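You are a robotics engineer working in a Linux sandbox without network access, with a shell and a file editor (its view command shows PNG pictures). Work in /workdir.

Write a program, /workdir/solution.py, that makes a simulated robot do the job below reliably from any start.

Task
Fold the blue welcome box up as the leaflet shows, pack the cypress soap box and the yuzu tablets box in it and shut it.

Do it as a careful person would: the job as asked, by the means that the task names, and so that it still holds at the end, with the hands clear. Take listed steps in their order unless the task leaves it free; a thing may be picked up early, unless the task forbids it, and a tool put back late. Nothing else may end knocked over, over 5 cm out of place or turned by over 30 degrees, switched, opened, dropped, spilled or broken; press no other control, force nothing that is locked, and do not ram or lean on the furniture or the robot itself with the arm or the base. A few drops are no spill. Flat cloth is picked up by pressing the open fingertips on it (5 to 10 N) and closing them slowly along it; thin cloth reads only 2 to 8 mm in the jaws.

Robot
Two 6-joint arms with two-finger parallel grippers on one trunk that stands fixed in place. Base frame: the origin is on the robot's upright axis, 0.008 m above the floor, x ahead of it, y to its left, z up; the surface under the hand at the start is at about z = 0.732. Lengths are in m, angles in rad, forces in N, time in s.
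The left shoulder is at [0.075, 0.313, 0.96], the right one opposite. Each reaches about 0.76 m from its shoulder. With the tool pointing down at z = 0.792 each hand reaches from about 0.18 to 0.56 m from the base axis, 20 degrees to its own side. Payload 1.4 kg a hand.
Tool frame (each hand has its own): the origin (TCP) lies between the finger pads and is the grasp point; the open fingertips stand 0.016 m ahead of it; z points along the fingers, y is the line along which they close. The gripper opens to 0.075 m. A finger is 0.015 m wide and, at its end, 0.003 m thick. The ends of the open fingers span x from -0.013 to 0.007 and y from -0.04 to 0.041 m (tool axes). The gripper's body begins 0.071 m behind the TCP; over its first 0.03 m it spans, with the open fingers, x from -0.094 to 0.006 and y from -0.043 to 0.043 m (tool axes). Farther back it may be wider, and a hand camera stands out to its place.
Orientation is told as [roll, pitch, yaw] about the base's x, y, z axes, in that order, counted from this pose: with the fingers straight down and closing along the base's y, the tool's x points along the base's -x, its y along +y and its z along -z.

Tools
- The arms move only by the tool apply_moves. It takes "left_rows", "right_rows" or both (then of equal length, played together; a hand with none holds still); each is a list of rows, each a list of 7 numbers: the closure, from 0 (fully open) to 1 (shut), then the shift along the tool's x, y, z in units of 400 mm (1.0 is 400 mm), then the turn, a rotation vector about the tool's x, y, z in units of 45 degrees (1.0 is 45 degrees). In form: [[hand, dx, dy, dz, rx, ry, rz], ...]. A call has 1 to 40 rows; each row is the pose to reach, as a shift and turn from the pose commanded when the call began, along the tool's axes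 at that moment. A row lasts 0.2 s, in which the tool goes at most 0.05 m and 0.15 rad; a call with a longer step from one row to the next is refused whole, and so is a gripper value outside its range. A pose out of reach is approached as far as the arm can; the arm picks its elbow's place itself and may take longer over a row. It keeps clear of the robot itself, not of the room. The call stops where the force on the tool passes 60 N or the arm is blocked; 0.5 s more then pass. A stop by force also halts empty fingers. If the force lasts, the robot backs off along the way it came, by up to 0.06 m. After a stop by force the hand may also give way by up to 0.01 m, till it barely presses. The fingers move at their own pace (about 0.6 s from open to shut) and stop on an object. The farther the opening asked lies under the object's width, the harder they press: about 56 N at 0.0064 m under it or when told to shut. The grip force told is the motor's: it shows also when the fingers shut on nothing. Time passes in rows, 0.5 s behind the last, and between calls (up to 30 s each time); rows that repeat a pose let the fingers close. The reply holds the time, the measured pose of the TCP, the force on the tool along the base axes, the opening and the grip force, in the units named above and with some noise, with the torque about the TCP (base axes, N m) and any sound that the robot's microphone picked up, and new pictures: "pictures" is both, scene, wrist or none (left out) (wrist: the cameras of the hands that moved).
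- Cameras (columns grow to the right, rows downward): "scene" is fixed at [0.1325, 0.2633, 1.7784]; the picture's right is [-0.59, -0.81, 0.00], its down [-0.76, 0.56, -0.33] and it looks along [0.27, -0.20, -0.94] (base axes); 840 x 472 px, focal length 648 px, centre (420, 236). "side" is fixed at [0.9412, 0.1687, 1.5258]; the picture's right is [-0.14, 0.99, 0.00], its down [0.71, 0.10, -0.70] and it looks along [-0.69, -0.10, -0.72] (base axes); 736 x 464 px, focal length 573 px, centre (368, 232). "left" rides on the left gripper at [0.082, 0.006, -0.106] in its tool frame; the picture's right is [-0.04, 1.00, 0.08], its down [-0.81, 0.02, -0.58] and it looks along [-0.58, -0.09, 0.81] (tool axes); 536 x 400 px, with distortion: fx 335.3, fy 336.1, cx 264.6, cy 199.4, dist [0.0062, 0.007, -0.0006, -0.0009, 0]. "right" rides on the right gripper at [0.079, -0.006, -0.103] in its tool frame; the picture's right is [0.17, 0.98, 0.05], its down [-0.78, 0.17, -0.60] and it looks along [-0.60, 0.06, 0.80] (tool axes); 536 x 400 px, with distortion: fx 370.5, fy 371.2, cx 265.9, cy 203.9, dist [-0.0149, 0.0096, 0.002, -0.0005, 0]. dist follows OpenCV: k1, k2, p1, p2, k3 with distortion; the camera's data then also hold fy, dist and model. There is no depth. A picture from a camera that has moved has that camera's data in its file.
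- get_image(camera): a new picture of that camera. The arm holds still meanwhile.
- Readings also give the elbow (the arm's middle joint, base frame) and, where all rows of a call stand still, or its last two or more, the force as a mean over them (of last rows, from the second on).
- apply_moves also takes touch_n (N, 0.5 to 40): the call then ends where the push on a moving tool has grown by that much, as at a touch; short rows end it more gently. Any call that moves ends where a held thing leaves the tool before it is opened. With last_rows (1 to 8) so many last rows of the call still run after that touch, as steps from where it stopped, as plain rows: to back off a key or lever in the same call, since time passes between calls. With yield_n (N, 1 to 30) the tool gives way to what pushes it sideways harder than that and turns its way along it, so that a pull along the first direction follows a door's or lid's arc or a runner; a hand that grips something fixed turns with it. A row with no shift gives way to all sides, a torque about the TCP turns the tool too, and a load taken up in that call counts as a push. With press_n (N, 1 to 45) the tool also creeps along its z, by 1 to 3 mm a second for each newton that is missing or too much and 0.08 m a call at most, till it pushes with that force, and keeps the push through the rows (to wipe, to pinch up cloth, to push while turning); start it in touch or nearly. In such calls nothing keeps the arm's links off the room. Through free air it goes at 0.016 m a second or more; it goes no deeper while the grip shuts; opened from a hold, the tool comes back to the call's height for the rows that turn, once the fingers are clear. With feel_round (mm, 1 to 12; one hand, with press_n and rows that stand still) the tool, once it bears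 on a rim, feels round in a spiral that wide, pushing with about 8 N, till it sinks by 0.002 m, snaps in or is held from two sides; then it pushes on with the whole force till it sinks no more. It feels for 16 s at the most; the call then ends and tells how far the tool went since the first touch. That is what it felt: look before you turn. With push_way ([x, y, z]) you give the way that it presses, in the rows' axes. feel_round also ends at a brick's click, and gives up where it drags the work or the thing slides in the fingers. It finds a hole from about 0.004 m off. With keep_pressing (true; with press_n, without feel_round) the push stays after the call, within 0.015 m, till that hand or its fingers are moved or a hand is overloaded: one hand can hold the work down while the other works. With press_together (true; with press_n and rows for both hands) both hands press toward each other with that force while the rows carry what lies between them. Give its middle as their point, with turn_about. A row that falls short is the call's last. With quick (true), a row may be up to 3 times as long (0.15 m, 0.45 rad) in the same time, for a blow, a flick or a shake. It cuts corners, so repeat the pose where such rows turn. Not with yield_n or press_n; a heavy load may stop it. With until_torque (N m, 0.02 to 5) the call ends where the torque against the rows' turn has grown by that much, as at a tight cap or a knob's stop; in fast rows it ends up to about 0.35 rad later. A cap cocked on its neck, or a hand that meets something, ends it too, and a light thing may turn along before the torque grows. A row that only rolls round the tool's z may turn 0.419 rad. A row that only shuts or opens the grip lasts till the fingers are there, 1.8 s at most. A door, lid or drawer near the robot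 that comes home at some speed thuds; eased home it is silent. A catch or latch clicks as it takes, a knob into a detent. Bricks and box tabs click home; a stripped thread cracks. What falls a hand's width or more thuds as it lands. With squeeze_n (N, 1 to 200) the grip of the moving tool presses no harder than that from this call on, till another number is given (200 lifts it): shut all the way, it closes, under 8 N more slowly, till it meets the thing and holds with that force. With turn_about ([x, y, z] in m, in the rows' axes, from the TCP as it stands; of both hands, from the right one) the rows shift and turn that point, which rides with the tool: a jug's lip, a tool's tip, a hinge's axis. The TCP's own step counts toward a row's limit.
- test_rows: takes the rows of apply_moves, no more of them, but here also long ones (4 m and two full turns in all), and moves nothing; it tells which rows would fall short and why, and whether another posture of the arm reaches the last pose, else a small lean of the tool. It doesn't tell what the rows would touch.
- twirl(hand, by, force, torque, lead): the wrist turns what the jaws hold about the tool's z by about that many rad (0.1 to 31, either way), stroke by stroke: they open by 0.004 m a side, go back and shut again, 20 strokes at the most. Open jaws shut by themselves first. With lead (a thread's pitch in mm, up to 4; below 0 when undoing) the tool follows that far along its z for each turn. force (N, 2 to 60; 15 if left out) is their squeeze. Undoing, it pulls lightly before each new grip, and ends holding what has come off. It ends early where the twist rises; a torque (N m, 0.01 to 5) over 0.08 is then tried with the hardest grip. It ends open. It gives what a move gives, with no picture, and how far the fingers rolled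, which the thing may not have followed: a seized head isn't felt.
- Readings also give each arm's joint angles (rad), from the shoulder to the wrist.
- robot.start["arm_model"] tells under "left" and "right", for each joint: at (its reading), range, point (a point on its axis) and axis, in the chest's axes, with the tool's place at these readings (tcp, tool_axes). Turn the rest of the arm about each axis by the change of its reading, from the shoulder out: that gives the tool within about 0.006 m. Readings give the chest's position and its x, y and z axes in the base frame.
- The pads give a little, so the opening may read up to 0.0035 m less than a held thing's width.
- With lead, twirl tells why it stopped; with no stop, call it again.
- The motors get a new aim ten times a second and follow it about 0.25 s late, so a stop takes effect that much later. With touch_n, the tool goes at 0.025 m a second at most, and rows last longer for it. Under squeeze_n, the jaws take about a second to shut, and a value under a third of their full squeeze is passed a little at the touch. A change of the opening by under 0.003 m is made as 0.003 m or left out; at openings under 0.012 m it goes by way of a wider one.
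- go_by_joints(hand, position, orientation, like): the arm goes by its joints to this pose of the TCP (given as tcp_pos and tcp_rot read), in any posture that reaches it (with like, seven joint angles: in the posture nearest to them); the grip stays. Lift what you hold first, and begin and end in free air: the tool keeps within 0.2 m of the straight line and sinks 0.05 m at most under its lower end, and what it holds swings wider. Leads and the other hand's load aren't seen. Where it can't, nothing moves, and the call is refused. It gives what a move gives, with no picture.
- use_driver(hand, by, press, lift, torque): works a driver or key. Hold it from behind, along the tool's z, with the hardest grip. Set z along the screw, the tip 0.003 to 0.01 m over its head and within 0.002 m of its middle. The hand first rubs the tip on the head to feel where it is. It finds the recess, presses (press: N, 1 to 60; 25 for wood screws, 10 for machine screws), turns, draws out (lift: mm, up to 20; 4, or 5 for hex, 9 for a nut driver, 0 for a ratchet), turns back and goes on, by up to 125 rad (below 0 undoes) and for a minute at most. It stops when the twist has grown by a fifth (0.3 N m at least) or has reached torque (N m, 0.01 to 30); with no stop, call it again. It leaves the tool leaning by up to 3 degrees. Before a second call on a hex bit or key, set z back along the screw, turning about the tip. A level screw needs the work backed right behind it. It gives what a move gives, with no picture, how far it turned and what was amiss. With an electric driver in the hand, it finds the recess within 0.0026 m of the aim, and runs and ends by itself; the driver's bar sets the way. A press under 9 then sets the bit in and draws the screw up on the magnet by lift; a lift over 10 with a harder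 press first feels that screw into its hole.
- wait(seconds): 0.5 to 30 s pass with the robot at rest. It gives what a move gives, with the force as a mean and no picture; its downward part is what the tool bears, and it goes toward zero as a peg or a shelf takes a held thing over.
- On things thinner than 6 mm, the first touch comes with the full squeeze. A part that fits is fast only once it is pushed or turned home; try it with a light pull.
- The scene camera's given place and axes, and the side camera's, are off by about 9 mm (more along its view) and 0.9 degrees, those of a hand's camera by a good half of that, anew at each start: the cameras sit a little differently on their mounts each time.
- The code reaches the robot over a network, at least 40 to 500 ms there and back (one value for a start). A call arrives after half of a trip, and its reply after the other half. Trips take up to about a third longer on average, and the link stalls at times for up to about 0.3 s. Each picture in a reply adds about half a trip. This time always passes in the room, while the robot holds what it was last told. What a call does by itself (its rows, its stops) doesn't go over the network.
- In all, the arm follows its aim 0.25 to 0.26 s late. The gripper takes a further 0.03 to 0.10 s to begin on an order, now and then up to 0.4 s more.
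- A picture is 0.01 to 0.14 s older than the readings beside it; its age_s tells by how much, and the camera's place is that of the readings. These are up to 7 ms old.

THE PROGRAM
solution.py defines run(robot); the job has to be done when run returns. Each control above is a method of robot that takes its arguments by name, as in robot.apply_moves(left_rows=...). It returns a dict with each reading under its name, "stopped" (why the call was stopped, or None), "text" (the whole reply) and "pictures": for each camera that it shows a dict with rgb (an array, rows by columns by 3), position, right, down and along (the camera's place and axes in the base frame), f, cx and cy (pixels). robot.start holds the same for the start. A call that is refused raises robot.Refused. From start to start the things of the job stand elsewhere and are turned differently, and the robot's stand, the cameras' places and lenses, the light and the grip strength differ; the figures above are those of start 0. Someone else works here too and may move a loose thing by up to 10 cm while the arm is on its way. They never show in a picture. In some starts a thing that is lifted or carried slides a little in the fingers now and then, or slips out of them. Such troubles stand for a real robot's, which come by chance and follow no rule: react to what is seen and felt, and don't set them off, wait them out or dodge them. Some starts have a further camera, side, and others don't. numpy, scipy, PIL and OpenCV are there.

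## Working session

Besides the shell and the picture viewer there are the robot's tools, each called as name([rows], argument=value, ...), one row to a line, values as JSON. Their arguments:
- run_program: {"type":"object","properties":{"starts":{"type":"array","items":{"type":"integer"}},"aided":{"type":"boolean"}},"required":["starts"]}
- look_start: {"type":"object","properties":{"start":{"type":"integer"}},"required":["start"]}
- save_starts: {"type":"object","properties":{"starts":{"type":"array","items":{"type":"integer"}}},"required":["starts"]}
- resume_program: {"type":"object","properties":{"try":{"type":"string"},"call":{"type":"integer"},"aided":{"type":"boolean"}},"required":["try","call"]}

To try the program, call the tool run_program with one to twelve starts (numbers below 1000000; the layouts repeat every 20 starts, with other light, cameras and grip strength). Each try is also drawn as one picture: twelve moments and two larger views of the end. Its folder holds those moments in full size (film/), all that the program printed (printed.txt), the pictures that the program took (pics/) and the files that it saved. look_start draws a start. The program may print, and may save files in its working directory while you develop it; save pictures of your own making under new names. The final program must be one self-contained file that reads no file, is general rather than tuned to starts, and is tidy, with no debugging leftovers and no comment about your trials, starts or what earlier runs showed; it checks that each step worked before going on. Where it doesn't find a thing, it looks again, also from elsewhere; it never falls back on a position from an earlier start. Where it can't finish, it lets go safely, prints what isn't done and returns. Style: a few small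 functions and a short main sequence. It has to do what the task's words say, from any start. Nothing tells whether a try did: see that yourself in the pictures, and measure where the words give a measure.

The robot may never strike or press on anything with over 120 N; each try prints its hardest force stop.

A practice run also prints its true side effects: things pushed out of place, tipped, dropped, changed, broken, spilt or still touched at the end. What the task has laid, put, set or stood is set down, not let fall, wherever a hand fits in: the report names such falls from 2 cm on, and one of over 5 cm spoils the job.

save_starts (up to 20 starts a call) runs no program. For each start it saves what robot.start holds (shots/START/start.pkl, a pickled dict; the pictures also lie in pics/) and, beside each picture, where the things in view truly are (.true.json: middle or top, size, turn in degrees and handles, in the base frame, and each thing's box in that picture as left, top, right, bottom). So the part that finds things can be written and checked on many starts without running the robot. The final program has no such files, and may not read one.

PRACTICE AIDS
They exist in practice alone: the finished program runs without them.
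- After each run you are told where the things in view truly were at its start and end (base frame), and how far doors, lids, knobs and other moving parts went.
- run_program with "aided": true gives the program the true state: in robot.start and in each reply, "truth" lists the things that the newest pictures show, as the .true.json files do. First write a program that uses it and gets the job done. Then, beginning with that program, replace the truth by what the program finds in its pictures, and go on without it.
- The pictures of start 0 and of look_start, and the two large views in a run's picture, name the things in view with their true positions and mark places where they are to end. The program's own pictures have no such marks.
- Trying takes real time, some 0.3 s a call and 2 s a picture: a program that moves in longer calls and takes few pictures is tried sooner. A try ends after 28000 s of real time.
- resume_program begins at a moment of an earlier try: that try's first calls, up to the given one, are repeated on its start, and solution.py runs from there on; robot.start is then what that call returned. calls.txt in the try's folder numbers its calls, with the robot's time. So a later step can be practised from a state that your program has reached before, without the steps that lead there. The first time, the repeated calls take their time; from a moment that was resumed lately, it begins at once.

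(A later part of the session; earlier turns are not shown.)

```bash
cd /workdir && cat src/d_arm.py src/e_rig.py
```

```text
# ---------------------------------------------------------------- the arms

TIP = 16.3
OPEN = 75.
MIRROR = np.diag([1., -1., 1., 1.])
JOINTS = [0, 1, 3, 4, 5, 6]
MASSES = np.array([.1, 1.47, .98, .47, .4, .65])  # kg, of the link behind each joint
SAG = np.array([0, .05, .05, .35, .1, 0])  # degrees per N m that the joints' readings miss
PLAY = np.array([0, 0, 0, .12, .1, 0])
STIFFNESS = np.array([80, 80, 80, 30, 15, 15])  # N m per rad
ERRORS = np.array([2] * 6 + [15] * 3 + [1] * 3 + [3, 3, 6] + [.5] * 3)  # of the joints, the base and the camera's mount
Row = namedtuple('Row', 'q tool tip effort')


class Trouble(Exception):
    """A step has gone wrong."""


class Arm:
    """An arm's kinematics, its calibration and what it was last told."""

    def __init__(self, start, hand):
        model, chest = start['arm_model'][hand], np.array(start['chest position'])
        self.zero, self.range = (np.degrees(model[k])[JOINTS] for k in ('at', 'range'))
        self.range[2, 0] = 24  # the elbow is kept short of its dead point
        self.points = 1000 * (np.array(model['point'])[JOINTS] + chest)
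        self.axes = np.array([a / norm(a) for a in np.array(model['axis'])[JOINTS]])
        self.tool = pose(Rotation.from_matrix(np.array(model['tool_axes']).T).as_matrix(), 1000 * (model['tcp'] + chest))
        self.hand, self.offsets, self.base, self.mount = hand, np.zeros(6), np.eye(4), np.eye(4)
        self.read(start)
        self.settle(self.width)
        self.lens = start['pictures'][hand]
        self.eye = pose(p=(0, 0, -TIP)) @ self.bracket(self.lens)

    def read(self, reply):
        rounded = np.degrees(reply[self.hand + '_joint angles'])[JOINTS]
        self.q = self.inverse(read_pose(reply, self.hand), rounded, (-360, 360))[0]
        self.width, self.grip = 1000 * reply[self.hand + '_gripper_width'], reply[self.hand + '_grasp_force']

    def holds_item(self):
        return 36 < self.width < 62 and self.grip > 1

    def settle(self, width):
        """Takes the measured pose as the commanded one, as the robot does after a stop."""
        self.told = Row(self.q, self.forward(self.q)[0], self.tip(), np.r_[width, 0, 0, 0])

    def fall_short(self, before, miss):
        """Takes the last row back toward the one before, by the distance and the angle that the robot has refused."""
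        s = min(1, np.dot(miss, (1, 2)) / (np.dot(gap(before.tool, self.told.tool), (1, 2)) + 1e-6))
        q, effort = self.told.q * (1 - s) + before.q * s, self.told.effort * (1 - s) + before.effort * s
        self.told = Row(q, self.forward(q)[0], between(self.told.tip, before.tip, s), effort)

    def forward(self, q):
        """The tool's pose, and a point and the axis of each joint."""
        m, points, axes = np.eye(4), [], []
        for point, axis, deg in zip(self.points, self.axes, q - self.zero):
            m = m @ about(point, axis, deg)
            points.append(carry(m, point))
            axes.append(m[:3, :3] @ axis)
        return m @ self.tool, np.array(points), np.array(axes)

    def inverse(self, goal, q, limits):
        """The joint angles near q for a pose of the tool, and by how much they miss it."""
        for _ in range(30):
            m, points, axes = self.forward(q)
            miss = np.r_[goal[:3, 3] - m[:3, 3], 3 * to_vec(goal[:3, :3] @ m[:3, :3].T)]
            if norm(miss) < .02:
                break
            j = np.vstack([np.radians(np.cross(axes, m[:3, 3] - points)).T, 3 * axes.T])
            for _ in range(2):  # once more without the joints that are at their limits
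                step = np.linalg.solve(j.T @ j + 1e-3 * np.eye(6), j.T @ miss)
                j = j * (np.clip(q + step, *limits) != q)
            q = np.clip(q + step * min(1, 25 / np.abs(step).max()), *limits)
        return q, norm(miss)

    def bend(self, q):
        """How far the joints give under the arm's own weight, beyond their readings."""
        tool, p, axes = self.forward(q)
        middles = np.array([p[1], *(p[1:4] + p[2:5]) / 2, p[5], carry(tool, (-44, 0, -85))])
        load = np.array([np.cross(MASSES[j:] @ (middles[j:] - p[j]), (0, 0, -.00981)) @ axes[j] for j in range(6)])
        return SAG * load + PLAY * np.tanh(load / .03)

    def tip(self):
        """The true pose of the point between the fingertips."""
        return self.base @ self.forward(self.q + self.offsets + self.bend(self.q))[0] @ pose(p=(0, 0, TIP))

    def bracket(self, pic):
        """The camera's pose on the tool, as its data give it."""
        return inv(self.forward(self.q)[0]) @ camera_pose(pic)

    def camera(self, pic):
        return self.tip() @ pose(p=(0, 0, -TIP)) @ self.bracket(pic) @ self.mount

    def sees(self, tip, points):
        """How many of the points the camera has in view at that pose of the tip."""
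        uv = project(self.lens, tip @ self.eye, points) / self.lens['rgb'].shape[1::-1]
        return np.all((uv > .04) & (uv < (.96, .75)), 1).sum()

    def command(self, tip, push, q):
        """The joint angles to ask for so that the tip is at that pose and pushes with that force, and the miss."""
        tip = inv(self.base) @ tip
        true, miss = self.inverse(tip @ pose(p=(0, 0, -TIP)), q + self.offsets, self.range.T)
        _, points, axes = self.forward(true)
        torques = np.cross(axes, tip[:3, 3] - points) @ (push @ self.base[:3, :3]) / 1000
        return true - self.offsets - self.bend(true - self.offsets) + torques * (np.degrees(1 / STIFFNESS) + SAG), miss

    def row(self, tip, effort, q):
        q, miss = self.command(tip, effort[1:], q)
        if miss > 60:
            raise Trouble(f'a pose is out of the {self.hand} hand\'s reach')
        return Row(q, self.forward(q)[0], tip, effort)

    def encode(self, row):
        m = inv(self.told.tool) @ row.tool
        return np.r_[np.clip(1 - row.effort[0] / OPEN, 0, 1), m[:3, 3] / 400, to_vec(m[:3, :3]) / 45].tolist()

    def room(self, tip):
        """The margin that a pose of the tip leaves to the joints' limits and to the stand's beam."""
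        q, miss = self.command(tip, np.zeros(3), np.array([0., 40, 80, 50, 90, 0]))
        parts = carry(self.forward(q)[0], [(-44, 0, -78), (90, 0, -118)])
        beam = np.hypot(parts[:, 0] - 145, np.maximum(parts[:, 2] - 880, 0)) - (79, 55)
        return min(*(q - self.range[:, 0]), *(self.range[:, 1] - q), *beam) - miss

    def calibrate(self, sightings, place):
        """Fits the joints' offsets, the base and the camera's mount to pictures of the flat blank."""
        def camera(x, q, bracket):
            return nudge(x[6:12]) @ inv(place) @ self.forward(q + x[:6])[0] @ bracket @ nudge(x[12:])

        def misses(x):
            slips = [(weight, inv(seen) @ camera(x, q, bracket)) for q, bracket, seen, weight in fits]
            return np.concatenate([weight @ np.r_[m[:3, 3], to_vec(m[:3, :3])] for weight, m in slips])

        x, fits = np.zeros(18), []
        for q, bracket, pic in sightings:
            fit = fit_camera(View(pic, place @ camera(x, q, bracket)), place, (1, 4) if len(fits) > 3 else (1, 4, 12))
            if fit:
                spread = .64 * inv(fit[1]) + np.diag([.3] * 3 + [.08] * 3) ** 2
                fits.append((q, bracket, fit[0], np.linalg.cholesky(inv(spread)).T))
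                x, _ = solve(misses, ERRORS, 3 if len(fits) > 4 else 100, x)
        if len(fits) < 6 or np.median(np.abs(misses(x))) > 2:
            return None
        return x[:6], place @ nudge(x[6:12]) @ inv(place), nudge(x[12:])


# ---------------------------------------------------------------- moving and looking

def at(x, y, z, yaw=-90., out=0., back=0., lean=0., swing=0., width=0., spot=(0, 0, 0), push=(0, 0, 0)):
    """A waypoint: the pose that puts a spot near the tip (tool axes) at x, y, z, and the effort (opening and push).

    The hand leans toward its own side by out, toward the robot by back and toward its camera by lean; swing turns the
    leaning hand about the upright."""
    tip = pose(rz(swing) @ ry(-back) @ rx(-out) @ rz(yaw) @ ry(-lean) @ DOWN, (x, y, z)) @ pose(p=np.negative(spot))
    return tip, np.r_[width, push].astype(float)


def shifted(way, *shift):
    return pose(p=shift) @ way[0], way[1]


def pushing(way, *push):
    return way[0], np.r_[way[1][0], push]


def opened(way, width):
    return way[0], np.r_[width, way[1][1:]]


def mirrored(hand, m):
    return m if hand == 'left' else MIRROR @ m @ MIRROR


TABLE = 740.
SHOULDER = np.array([75., 313.])
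HOME = pose(p=(380, 0, TABLE))  # where the box is folded
PARK = at(-105, 225, 175, yaw=-60, out=20, width=OPEN)
ABREAST = at(10, 215, 175, yaw=-105, out=20, width=OPEN)
AWAY = at(-180, 530, 210, yaw=-30, width=OPEN)


class Rig:
    """The robot with its arms and cameras, and the box as it was last seen."""

    def __init__(self, robot):
        self.robot, self.arms = robot, {hand: Arm(robot.start, hand) for hand in HANDS}
        self.scene = camera_pose(robot.start['pictures']['scene'])
        self.frame, self.place, self.folds, self.heard = HOME, HOME, dict.fromkeys(PANELS, 0.), ''
        self.goal, self.gains = HOME[0, 3], dict.fromkeys(('scene', *HANDS), 1.)

    def in_place(self, slack=1):
        """Whether the box lies straight ahead, at the distance that is its goal for now."""
        off = self.place[0, 3] - self.goal, self.place[1, 3], gap(self.place, HOME)[1]
        return np.all(np.abs(off) < np.multiply(slack, (12, 20, 4)))

    def own(self, hand, m):
        """A pose as it is written in that hand's waypoints."""
        return mirrored(hand, inv(self.frame) @ m)

    def here(self, hand):
        """The hand's last waypoint, without its push."""
        told = self.arms[hand].told
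        return pushing((self.own(hand, told.tip), told.effort), 0, 0, 0)

    def trail(self, hand):
        """How far the hand has stayed short of its last waypoint."""
        return (self.here(hand)[0] - self.own(hand, self.arms[hand].tip()))[:3, 3]

    def room(self, hand, way):
        return self.arms[hand].room(self.frame @ mirrored(hand, way[0]))

    def sees(self, hand, way, points):
        return self.arms[hand].sees(self.frame @ mirrored(hand, way[0]), points)

    def plan(self, ways, step):
        """Rows, each for all hands that move, on straight lines through the waypoints."""
        rows = [{hand: self.arms[hand].told for hand in ways}]
        for i in range(max(map(len, ways.values()))):
            was, goals = rows[-1], {}
            for hand, way in ways.items():
                tip, (width, x, y, z) = way[min(i, len(way) - 1)]
                goals[hand] = self.frame @ mirrored(hand, tip), np.r_[width, self.frame[:3, :3] @ (x, SIDE[hand] * y, z)]
            count = 1 + int(max(max(*np.divide(gap(was[hand].tip, tip), (step, 7)), norm((effort - was[hand].effort)[1:]) / 6)
                                for hand, (tip, effort) in goals.items()))
            for s in np.arange(1, count + 1) / count:
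                rows.append({hand: self.arms[hand].row(between(was[hand].tip, tip, s),
                                                       was[hand].effort * (1 - s) + effort * s, rows[-1][hand].q)
                             for hand, (tip, effort) in goals.items()})
        return rows[1:]

    def bridge(self, rows):
        """The rows with more of them between those that lie too far apart for the robot."""
        out = [{hand: self.arms[hand].told for hand in rows[0]}]
        for row in rows:
            was = out[-1]
            count = 1 + int(max(max(np.divide(gap(was[hand].tool, r.tool), (45, 7.8))) for hand, r in row.items()))
            for s in np.arange(1, count + 1) / count:
                angles = {hand: was[hand].q * (1 - s) + r.q * s for hand, r in row.items()}
                out.append({hand: row[hand]._replace(q=q, tool=self.arms[hand].forward(q)[0]) for hand, q in angles.items()})
        return out[1:]

    def go(self, hand, way, other=None, step=35., hold=0, **options):
        """Moves a hand, and with it the other one, through waypoints and holds the last for so many rows."""
        rows = self.plan({h: w if isinstance(w, list) else [w] for h, w in ((hand, way), (OTHER[hand], other)) if w}, step)
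        rows += rows[-1:] * hold
        while rows:
            rows, options = self.play(self.bridge(rows), options), {}

    def play(self, rows, options):
        """Sends one call's worth of rows and gives those that remain."""
        told = {hand: arm.told for hand, arm in self.arms.items()}
        reply = self.robot.apply_moves(**{hand + '_rows': [self.arms[hand].encode(row[hand]) for row in rows[:40]]
                                          for hand in rows[0]}, **options)
        text, steps = reply['text'], [{**told, **row} for row in [told, *rows]]
        ended = re.search(r'(?:in |\()row (\d+)', text)
        done = int(ended.group(1)) if ended else min(40, len(rows))
        self.heard += ' '.join(re.findall(r'heard.*', text))
        for hand, arm in self.arms.items():
            arm.read(reply)
            arm.told = steps[done][hand]
            short = re.search(hand + r' hand out of reach.*?short by ([\d.]+) m and ([\d.]+) rad', text)
            if reply['stopped']:
                arm.settle(arm.told.effort[0])
            elif short:
                arm.fall_short(steps[done - 1][hand], np.array(short.groups(), float) * (1000, 57.3))
        if reply['stopped'] and 'left the tool' in text:
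            return steps[done + 1:] or steps[-1:]
        if reply['stopped'] or ended and any(gap(self.arms[h].told.tip, row.tip)[0] > 15 for h, row in rows[-1].items()):
            raise Trouble(f"a move has ended early ({reply['stopped'] or 'out of reach'})")
        return [] if ended else rows[40:]

    def park(self, way=PARK):
        self.frame = HOME
        self.go('left', way, way, hold=1, squeeze_n=200)
        for hand, arm in self.arms.items():
            if np.greater(gap(arm.told.tip, arm.tip()), (9, 4)).any():
                arm.settle(OPEN)
                self.go(hand, way, hold=1)

    def retreat(self):
        """Lowers a small box that is still held, lets go and lifts both hands off the work."""
        self.frame, ways = HOME, []
        for hand, arm in self.arms.items():
            if arm.holds_item():
                self.go(hand, shifted(self.here(hand), 0, 0, 5 - self.here(hand)[0][2, 3]), step=10)
            slack = self.own(hand, arm.tip()), np.r_[min(OPEN, arm.width + 10), 0, 0, 0]
            ways.append([slack] * 4 + [shifted(slack, 0, 0, max(0, 130 - slack[0][2, 3]))])
        self.go('left', *ways, squeeze_n=200)
        self.park()

    def view(self, camera):
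        pic = cooled(self.robot.get_image(camera=camera)['pictures'][camera], self.gains[camera])
        return View(pic, self.scene if camera == 'scene' else self.arms[camera].camera(pic))

    def balance(self, camera, views):
        """Undoes a camera's warm cast, where the flat blank looks grey in these views; gives them corrected."""
        points = carry(self.place, [list(product(range(-90, 240, 10), range(-80, 81, 10), [CARD]))])
        ratios = [blue / red for view in views
                  for red, _, blue in sample(view.pic['rgb'], project(view.pic, view.camera, points))[0] if red]
        gain = BLUE / np.clip(np.percentile(ratios + [BLUE], 70), 1, BLUE)
        self.gains[camera] *= gain
        return [View(cooled(view.pic, gain), view.camera) for view in views]

    def look(self, *choices, hands=HANDS):
        """Sees where the box is and how it is folded, and makes its frame that of the next moves."""
        views = [self.view(camera) for camera in ('scene', *hands)]
        if self.folds['front'] > 45 and any('front' in choice[0] for choice in choices):
            self.park(ABREAST)  # only from here does the rim of an upright front wall stand out against the table
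            views += [self.view(hand) for hand in HANDS]
            self.park()
        self.place, self.folds, count = track_box(views, self.place, self.folds, choices)
        self.frame = self.place
        if count < min(80, 30 * len(views)):
            raise Trouble('the box is not to be seen')


def angles(name, low, high, step=3):
    return [{name: deg} for deg in range(low, high + 1, step)]


def find_blank(rig):
    """Finds the flat blank in the scene camera, and that camera's true pose over it."""
    for way in (AWAY, shifted(AWAY, 150, -100, 50), PARK):
        rig.park(way)
        view = rig.view('scene')
        rig.place, score = search_box(view, pose(p=(340, 0, TABLE)), {}, 280, range(-70, 71, 2))
        fit = score > .55 and fit_camera(*rig.balance('scene', [view]), rig.place, [1])
        if fit:
            rig.scene = rig.place @ fit[0]
            return
    raise Trouble('the flat box is not to be seen')


SURVEY = [(-90, 10, 0, 150), (-90, -20, 20, 90), (-60, 0, -15, 150), (-30, 25, 0, 90), (0, 0, 10, 150), (0, 45, -15, 150),
          (0, -20, -15, 90), (40, 25, 20, 90), (45, 55, -10, 150), (80, 55, 20, 100), (80, 20, 0, 150), (80, 25, 30, 150)]


def survey(rig, hand):
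    """Pictures of the blank from a hand's camera at each of SURVEY's yaws, leans and heights."""
    arm, rim, postures, views = rig.arms[hand], carry(rig.place, RIM), [], []
    for yaw, out, back, z in SURVEY:
        ways = [at(x - HOME[0, 3], y, z, yaw, out, back, width=OPEN)
                for x in range(240, 450, 40) for y in range(-120, 330, 40) if np.hypot(x, y) < 450]
        ways.sort(key=lambda w: -rig.sees(hand, w, rim))
        way = next((w for w in ways if rig.room(hand, w) > 8), None)
        if way:
            try:
                rig.go(hand, way, hold=2)
            except Trouble:  # a picture from where the hand has got to serves as well
                rig.go(hand, rig.here(hand), hold=2)
            views.append(rig.view(hand))
            postures.append((arm.q + arm.bend(arm.q), arm.bracket(views[-1].pic)))
    rig.go(hand, [at(-60, 250, 190, yaw=20, width=OPEN), AWAY])
    return [(*posture, view.pic) for posture, view in zip(postures, rig.balance(hand, views))]


def calibrate(rig):
    """Finds the blank and measures both arms' errors against it."""
    for _ in range(3):
        find_blank(rig)
        fits = {hand: arm.calibrate(survey(rig, hand), rig.place) for hand, arm in rig.arms.items()}
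        now = track_box([rig.view('scene')], rig.place, {}, [])[0]
        if all(fits.values()) and gap(now, rig.place)[0] < 2:
            break
    else:
        raise Trouble('the arms could not be measured against the box')
    for hand, arm in rig.arms.items():
        arm.offsets, arm.base, arm.mount = fits[hand]
    tip = HOME @ at(-60, 0, 50)[0]
    read = [arm.row(mirrored(hand, tip), np.zeros(4), arm.q).tool[:2, 3] for hand, arm in rig.arms.items()]
    centred = pose(p=(*np.mean(read, 0) - tip[:2, 3], 0))
    rig.place, rig.scene = centred @ rig.place, centred @ rig.scene
    for arm in rig.arms.values():
        arm.base = centred @ arm.base
        arm.told = arm.told._replace(tip=arm.tip())
```

```bash
cd /workdir && cat src/h_pack.py src/i_shut.py src/z_main.py
```

```text
# ---------------------------------------------------------------- handling the small boxes

def nearer_hand(item):
    return 'left' if item.place[1, 3] > 0 else 'right'


def best_grasp(rig, hand, item):
    """Makes the item's frame that of the next moves; gives the yaw and the leans that reach it best."""
    def ease(grasp):
        room = min(8, *(rig.room(hand, at(0, 0, z, **grasp)) for z in (5, 60)))
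        return room - abs(grasp['lean'] - 12) / 10 - abs(grasp['out']) / 3 - at(0, 0, 0, **grasp)[0][:3, 0] @ forward

    rig.frame = item.place
    forward = rig.own(hand, np.eye(4))[:3, 0]
    return max((dict(yaw=yaw, lean=lean, out=out) for yaw in (0, 180) for lean in (0, 12, 22, 32)
                for out in (0, -8, 8, -16, 16)), key=ease)


def look_closely(rig, hand, item, ways, reach):
    """Finds a small box anew from the first of these waypoints that shows all of it, drawn back as far as that needs."""
    corners = carry(item.place, list(product((-52, 52), (-32, 32), (0, HEIGHT))))
    ways = [shifted(way, *back * way[0][:2, 0], 0) for back in range(0, 61, 10) for way in ways]
    rig.go(hand, max(ways, key=lambda way: (min(3, rig.room(hand, way)), rig.sees(hand, way, corners))), hold=1)
    found = find_items(rig.view(hand), item.place[:3, 3], reach)
    if not found:
        raise Trouble('a small box is no longer where it was')
    return found[0]


def take(rig, hand, item):
    """Grips a small box across its width, looking at it twice on the way down; gives the hand's lean."""
    x, y = item.place[:2, 3] - SHOULDER * (1, SIDE[hand])
    rig.frame = pose(rz(np.degrees(np.arctan2(y, x))), item.place[:3, 3])
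    high = [at(-45 - 1.5 * lean, 0, 130, yaw=0, lean=lean, width=OPEN) for lean in (0, 10, 20, 30)]
    item = look_closely(rig, hand, item, high, 120)
    item = look_closely(rig, hand, item, [at(0, 0, 60, width=OPEN, **best_grasp(rig, hand, item))], 25)
    grasp = best_grasp(rig, hand, item)
    rig.go(hand, [at(0, 0, z, width=OPEN, **grasp) for z in (60, 5)], step=15)
    if item.size[0] < 1.7 * item.size[1]:  # the stubby soap box is solid and heavy
        rig.go(hand, opened(rig.here(hand), 0), hold=6, squeeze_n=8)
    else:
        grip_gently(rig, hand)
    carry_to(rig, hand, [at(0, 0, 26, **grasp)])
    return grasp['lean']


def grip_gently(rig, hand):
    """Narrows the jaws bit by bit till they hold, each time from afar, as their own steps would crush a carton."""
    for width in np.arange(51.5, 38, -.1):
        rig.go(hand, opened(rig.here(hand), width + 6), hold=1, squeeze_n=200)
        rig.go(hand, opened(rig.here(hand), width), hold=2, squeeze_n=3)
        if rig.arms[hand].grip > 2.3:
            return


def carry_to(rig, hand, ways, step=25.):
    rig.go(hand, [opened(way, rig.arms[hand].told.effort[0]) for way in ways], step=step)
    if not rig.arms[hand].holds_item():
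        raise Trouble('a small box is not in the jaws')


def set_down(rig, hand, way):
    """Lowers what the hand holds till it rests, and lets it go."""
    carry_to(rig, hand, [shifted(way, 0, 0, 12), way] + [pushing(way, 0, 0, -2)] * 3, step=12)
    loose = opened(way, rig.arms[hand].width + 7)
    rig.go(hand, [loose] * 4 + [shifted(loose, 0, 0, 90)], step=20, squeeze_n=200)


def flat_goal(rig):
    """Where the flat blank is to lie: as near to HOME as the leaflet, which stands somewhere behind it, surely allows."""
    ways = np.array([rz(deg)[:, 0] for deg in range(-22, 23, 2)]).T
    behind = np.maximum((np.vstack(outlines(rig.place, {})) @ ways).max(0), 530)
    room = (behind - (np.vstack(outlines(np.eye(4), {})) @ ways).max(0)) / ways[0]
    return min(HOME[0, 3], room.min())


def work_area(rig, x):
    """How far each cell of MAP is from where the blank and the hands will pass."""
    free = np.ones(MAP.shape[:2], np.uint8)
    for s in np.linspace(0, 1, 12):
        for p in outlines(between(rig.place, pose(p=(x, 0, TABLE)), s), {}):
            cv2.fillConvexPoly(free, cells(p), 0)
    for near, far, side in ((x - 110, 480, 200), (x - 55, 435, 215), (325, 375, 260), (x, max(x + 261, 575), 135)):
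        cv2.fillConvexPoly(free, cells(np.array([(near, -side, 0), (near, side, 0), (far, side, 0), (far, -side, 0)])), 0)
    return CELL * cv2.distanceTransform(free, cv2.DIST_L2, 5)


def in_the_way(item, area, margin):
    points = [(a * item.size[0], b * item.size[1], 0) for a in (-.5, 0, .5) for b in (-.5, .5)]
    columns, rows = cells(carry(item.place, points)).T
    return area[rows, columns].min() < margin


def bare_table(view, distance):
    """How far each cell of MAP is from the table's rim and from other things than the small box at that distance."""
    colours, wood, pale = (cv2.blur(view.from_above(m, TABLE), (3, 3)) for m in surfaces(view))
    ring, table = (distance > 60) & (distance < 90), wood * pale > .3
    if table[ring].mean() < .3:
        return np.zeros_like(wood)
    change = colours - np.median(colours[ring & table], 0)
    steep = cv2.morphologyEx(colours, cv2.MORPH_GRADIENT, np.ones((3, 3))).max(2)
    odd = ((np.ptp(change, axis=2) > .2) | (np.abs(change.mean(2)) > .4) | (steep > .1)) & (distance > 62)
    _, marks, sizes, _ = cv2.connectedComponentsWithStats(np.uint8(odd))
    room = CELL * cv2.distanceTransform(np.uint8(~odd | (sizes[marks, cv2.CC_STAT_AREA] < 150)), cv2.DIST_L2, 5)
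    _, patches = cv2.connectedComponents(np.uint8(room > 12))
    return room * (patches == patches.flat[distance.argmin()])


def free_spot(rig, hand, item, area):
    """A place near a small box that is clear of everything and of the work area, and easy to reach."""
    distance, reach = (norm(MAP[..., :2] - p, axis=2) for p in (item.place[:2, 3], SHOULDER * (1, SIDE[hand])))
    room = np.maximum(*(bare_table(rig.view(camera), distance) for camera in ('scene', hand)))
    clearance = cv2.erode(np.minimum(room, area), np.ones(np.int32(item.size / CELL)))
    merit = np.minimum(clearance, 30) - 100 * (clearance < 12) - distance / 20 - np.maximum(np.abs(reach - 370) - 110, 0) / 4
    if merit.max() < -20:
        raise Trouble('there is no free place for a small box that is in the way')
    return pose(p=MAP.reshape(-1, 3)[merit.argmax()] + (0, 0, TABLE))


def set_aside(rig, item, area):
    hand = nearer_hand(item)
    spot, lean = free_spot(rig, hand, item, area), take(rig, hand, item)
    rig.frame = spot
    carry_to(rig, hand, [at(0, 0, 24, yaw=0, lean=lean)])
    set_down(rig, hand, at(0, 0, 5, yaw=0, lean=lean))


def make_room(rig):
    """Sets the small boxes aside where they are in the way."""
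    rig.goal = flat_goal(rig)
    area = work_area(rig, rig.goal)
    for margin in range(13, 0, -2):
        items = [item for item in spot_items(rig, 2) if in_the_way(item, area, margin)]
        if not items:
            rig.park()
            rig.look()
            return
        attempt(rig, set_aside, items[0], area)
    raise Trouble('a small box stays in the way')


def put_in(rig, item, level):
    """Lays a small box in the tray, on so many others; the hand leans back, so that the wrist clears the open lid."""
    hand = nearer_hand(item)
    lean = take(rig, hand, item)
    rig.frame = rig.place
    carry_to(rig, hand, [at(20, 310, 30, yaw=-20, lean=lean), at(-25, 235, 30, lean=lean)])
    rig.look(hands=[])
    carry_to(rig, hand, [at(0, y, 92, lean=lean, back=14) for y in (200, 0)])
    set_down(rig, hand, at(12, 0, CARD + 11 + level * HEIGHT, lean=lean, back=14))
    rig.go(hand, shifted(rig.here(hand), -15, 150, 20))


def contents(rig):
    """The colour in the middle of the tray, apart from its brightness."""
    view = rig.view('scene')
    points = carry(rig.place, [[(x, y, 25) for x in range(-10, 31, 2) for y in range(-30, 31, 2)]])
    colour = np.median(sample(surfaces(view)[0], project(view.pic, view.camera, points))[0], 0)
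    return colour - colour.mean()


def pack(rig):
    packed = 0
    for _ in range(8):
        item = min(spot_items(rig, 2 - packed), key=lambda i: i.size[0])
        before = contents(rig)
        attempt(rig, put_in, item, packed)
        rig.look()
        packed += int(norm(contents(rig) - before) > .12)
        if packed == 2:
            return
    raise Trouble('a small box could not be put in')


# ---------------------------------------------------------------- shutting

def riding(panel, folds, way):
    """A waypoint whose pose is given over the flat blank, carried along with a panel."""
    return panel_poses({**TRAY, **folds})[panel] @ way[0], way[1]


def fold_wing(rig, hand):
    """Sweeps a wing round with one finger and pinches it toward the lid, which the other finger backs."""
    def way(deg, force=0., inset=0.):
        reach = np.interp(deg, (60, 130), (125, 120)) - inset
        point, normal = on('left wing', {**TRAY, 'left wing': deg}, 163, reach, -2.5)
        width = np.interp(deg, (90, 135), (60, 55.5 - point[0]))
        return at(*point, out=60, width=width, spot=(-5, -width / 2, 0), push=force * normal * (deg > now - 10))

    now = rig.folds[hand + ' wing']
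    grip_front(rig, OTHER[hand])
    rig.go(hand, [shifted(way(-25), -30, 90, 30), shifted(way(-25), 0, 40, 15), way(-25)])
    for arc in ((0, 15, 30, 45), (60, 75, 90), (105, 120, 135)):
        rig.go(hand, [way(deg, np.interp(deg, (45, 105, 120, 135), (5, 3, 3, 2))) for deg in arc])
    rig.go(hand, [way(150, 1), way(167)], hold=20)
    rig.go(hand, [way(deg, 0, 7) for deg in (145, 130, 115, 100, 80)])
    rig.go(hand, [shifted(way(80), 0, 60, 20), PARK])
    free_front(rig, OTHER[hand])


def fold_tuck(rig, hand):
    """Takes the tuck flap by its faces and turns it over."""
    def way(deg, lid=0., reach=22., width=0.):
        return riding('tuck', {'tuck': deg, 'lid': lid}, at(209 + reach, 30, 0, out=20, back=-90, width=width))

    now = rig.folds['tuck'], rig.folds['lid']
    rig.go(hand, [shifted(way(*now, 40, 50), 0, 120, 10), way(*now, 40, 50), way(*now, 22, 50)])
    rig.go(hand, way(*now, 22, 16), hold=2)
    rig.go(hand, way(*now), hold=3, squeeze_n=30)
    rig.go(hand, [way(deg, -deg / 7.5) for deg in np.linspace(now[0] + 10, 95, 8)], hold=20)
    rig.go(hand, [way(deg, (58 - deg) / 2.9) for deg in np.linspace(95, 58, 4)], hold=1)
    rig.go(hand, [way(58, 0, 22, 30)] * 3 + [way(58, 0, 70, 30), way(20, 0, 70, 30)], squeeze_n=200)


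def ridge_way(lid, tuck, slack=0., down=0., ahead=0., reach=36.):
    """The open jaws astride the fold between the lid and the tuck flap, with a fingertip on each."""
    near = on('tuck', {'tuck': tuck}, 209 + reach, 10, -CARD / 2)[0] - (0, 0, CARD / 2)
    tilt = np.interp(lid, (0, 25), (np.interp(tuck, (60, 110), (-5, 5)), 30))
    width = (near[2] + CARD / 2) / cos(tilt) + slack
    return riding('lid', {'lid': lid},
                  at(*near, out=20, back=-89 - tilt, width=width, spot=(6.5, -width / 2, 0), push=(ahead, 0, -down)))


def felt_folds(rig, hand):
    """The angles of the lid and the tuck flap, from where the fingertips touch them."""
    def bearing(tip, x, lid):
        ahead, _, up = tip - on('lid', {**TRAY, 'lid': lid}, x, 0, 0)[0]
        return 90 + np.degrees(np.arctan2(-up, -ahead) + CARD / 2 / np.hypot(up, ahead))

    arm = rig.arms[hand]
    near, far = carry(rig.own(hand, arm.tip()), [(6.5, s * arm.width / 2, 0) for s in (-1, 1)])
    lid = bearing(far, 109.5, 0)
    return lid, bearing(near, 209, lid) - lid


def lower_ridge(rig, hand):
    """Leads the lid down by its ridge till the tuck flap is in; the push sets the one's angle, the opening the other's."""
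    lid, drag, pinch = 4., 0., 0.
    for _ in range(24):
        tuck = np.interp(lid, (12, 32), (105, 116))
        way = ridge_way(lid, tuck, 0, np.interp(lid, (0, 60), (5, 3)) + drag * sin(lid), 2 * sin(lid) - drag * cos(lid))
        rig.go(hand, opened(way, way[1][0] - pinch))
        felt = felt_folds(rig, hand)
        if felt[0] > 66 or lid > 70:
            return
        if lid >= 20:
            drag, pinch = np.clip((drag, pinch) + np.subtract((lid, tuck), felt) * (.15, .3), (-2, 0), (14, 12))
        lid = np.clip(felt[0] + 13, lid, lid + np.interp(lid, (12, 20, 44, 60), (8, 6, 6, 4)))  # waits for a lid that sticks
    raise Trouble('the lid does not come down')


def lid_way(deg, force=0., width=65., tilt=0.):
    """The far fingertip on the lid."""
    point, normal = on('lid', {**TRAY, 'lid': deg}, 175.5, 10, -2)
    return at(*point, out=20, back=tilt, width=width, spot=(6.5, width / 2, 0), push=force * normal)


def hold_side(rig, hand):
    """Presses the box on the table by the top of a side wall, out of the lid's way; lightly first, in case of a miss."""
    for y in (89.5, 86.5, 92.5):
        top = at(0, y, 61, yaw=0, out=40, width=OPEN, spot=(0, -OPEN / 2, 0))
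        hold(rig, hand, pushing(top, 0, 0, -9))
        if rig.trail(hand)[2] < 7:
            rig.go(hand, [pushing(top, 0, 0, -force) for force in range(12, 29, 2)])
            rig.look(hands=[OTHER[hand]])
            return
        let_go(rig, hand)
    raise Trouble('the finger does not find the top of the side wall')


def open_lid(rig, hand):
    """Pushes a lid whose tuck flap has missed back up, and beyond, so that it stays upright."""
    def way(lid):
        edge = on('tuck', {**TRAY, 'lid': lid, 'tuck': rig.folds['tuck']}, 261, 10, 0)[0]
        return at(*edge - (3, 0, 14), out=20, push=(2, 0, 0))

    hold_side(rig, OTHER[hand])
    ways = [way(lid) for lid in np.linspace(rig.folds['lid'] + 5, -42, 12)]
    rig.go(hand, [shifted(ways[0], -30, 0, z) for z in (70, 0)])
    rig.go(hand, ways, hold=20)
    rig.go(hand, [*ways[:-6:-1], shifted(ways[-5], -90, 0, 20), PARK])
    let_go(rig, OTHER[hand])


def press_lid(rig, hand, *approach):
    """Presses the lid home, once its tuck flap is in."""
    rig.go(hand, [*approach, lid_way(90, 5)])
    rig.go(hand, lid_way(90, 12), hold=30)
    rig.go(hand, [shifted(lid_way(90), 0, 0, z) for z in (0, 15)], step=4)
    rig.go(hand, shifted(lid_way(90), 0, 0, 100))


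def close_lid(rig, hand):
    """Brings the lid down with the tuck flap bent in, so that it passes behind the front wall."""
    hold_side(rig, OTHER[hand])
    if rig.folds['tuck'] < 40:
        fold_tuck(rig, hand)
    else:
        rig.go(hand, shifted(ridge_way(0, 30, 35), 0, 120, 30))
    rig.go(hand, ridge_way(0, 30, 35, reach=40))
    rig.go(hand, [ridge_way(0, deg, 12, 5, 1) for deg in (60, 75, 90)])
    lower_ridge(rig, hand)
    rig.go(hand, lid_way(73, 3, 38, 28), step=1)
    rig.go(hand, lid_way(76, 4, 44, 15), step=1)
    rig.go(hand, lid_way(82, 4), step=1.5)
    press_lid(rig, hand)
    let_go(rig, OTHER[hand])


def shut(rig):
    states = [{'lid': lid, 'tuck': tuck} for lid in range(-9, 94, 3) for tuck in (0, 40, 55, 70, min(105, 178 - lid))]
    for _ in range(5):
        if rig.folds['lid'] < 20:
            for hand in HANDS:
                crease(rig, hand + ' wing', 89, 78, fold_wing, hand)
            attempt(rig, close_lid, 'right')
        elif rig.folds['lid'] < 62:
            attempt(rig, open_lid, 'right')
        else:
            attempt(rig, press_lid, 'right', shifted(lid_way(90), 0, 0, 100))
        rig.look(states)
        if rig.folds['lid'] > 86:
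            return
    raise Trouble(f"the lid stands open by {90 - rig.folds['lid']:.0f} degrees")


# ---------------------------------------------------------------- the job

STEPS = [('finding the box', calibrate), ('making room', make_room), ('raising the front and back walls', raise_walls),
         ('folding the ears in', fold_ears), ('rolling the side walls', roll_sides), ('packing', pack),
         ('shutting the lid', shut)]


def run(robot):
    rig = Rig(robot)
    for n, (_, step) in enumerate(STEPS):
        try:
            step(rig)
        except (Trouble, robot.Refused) as trouble:
            print(f"Stopped, since {trouble}. Not done: {', '.join(name for name, _ in STEPS[n:])}.")
            with suppress(Trouble, robot.Refused):
                rig.retreat()
            return
    print('The box is folded, packed and shut.')
```

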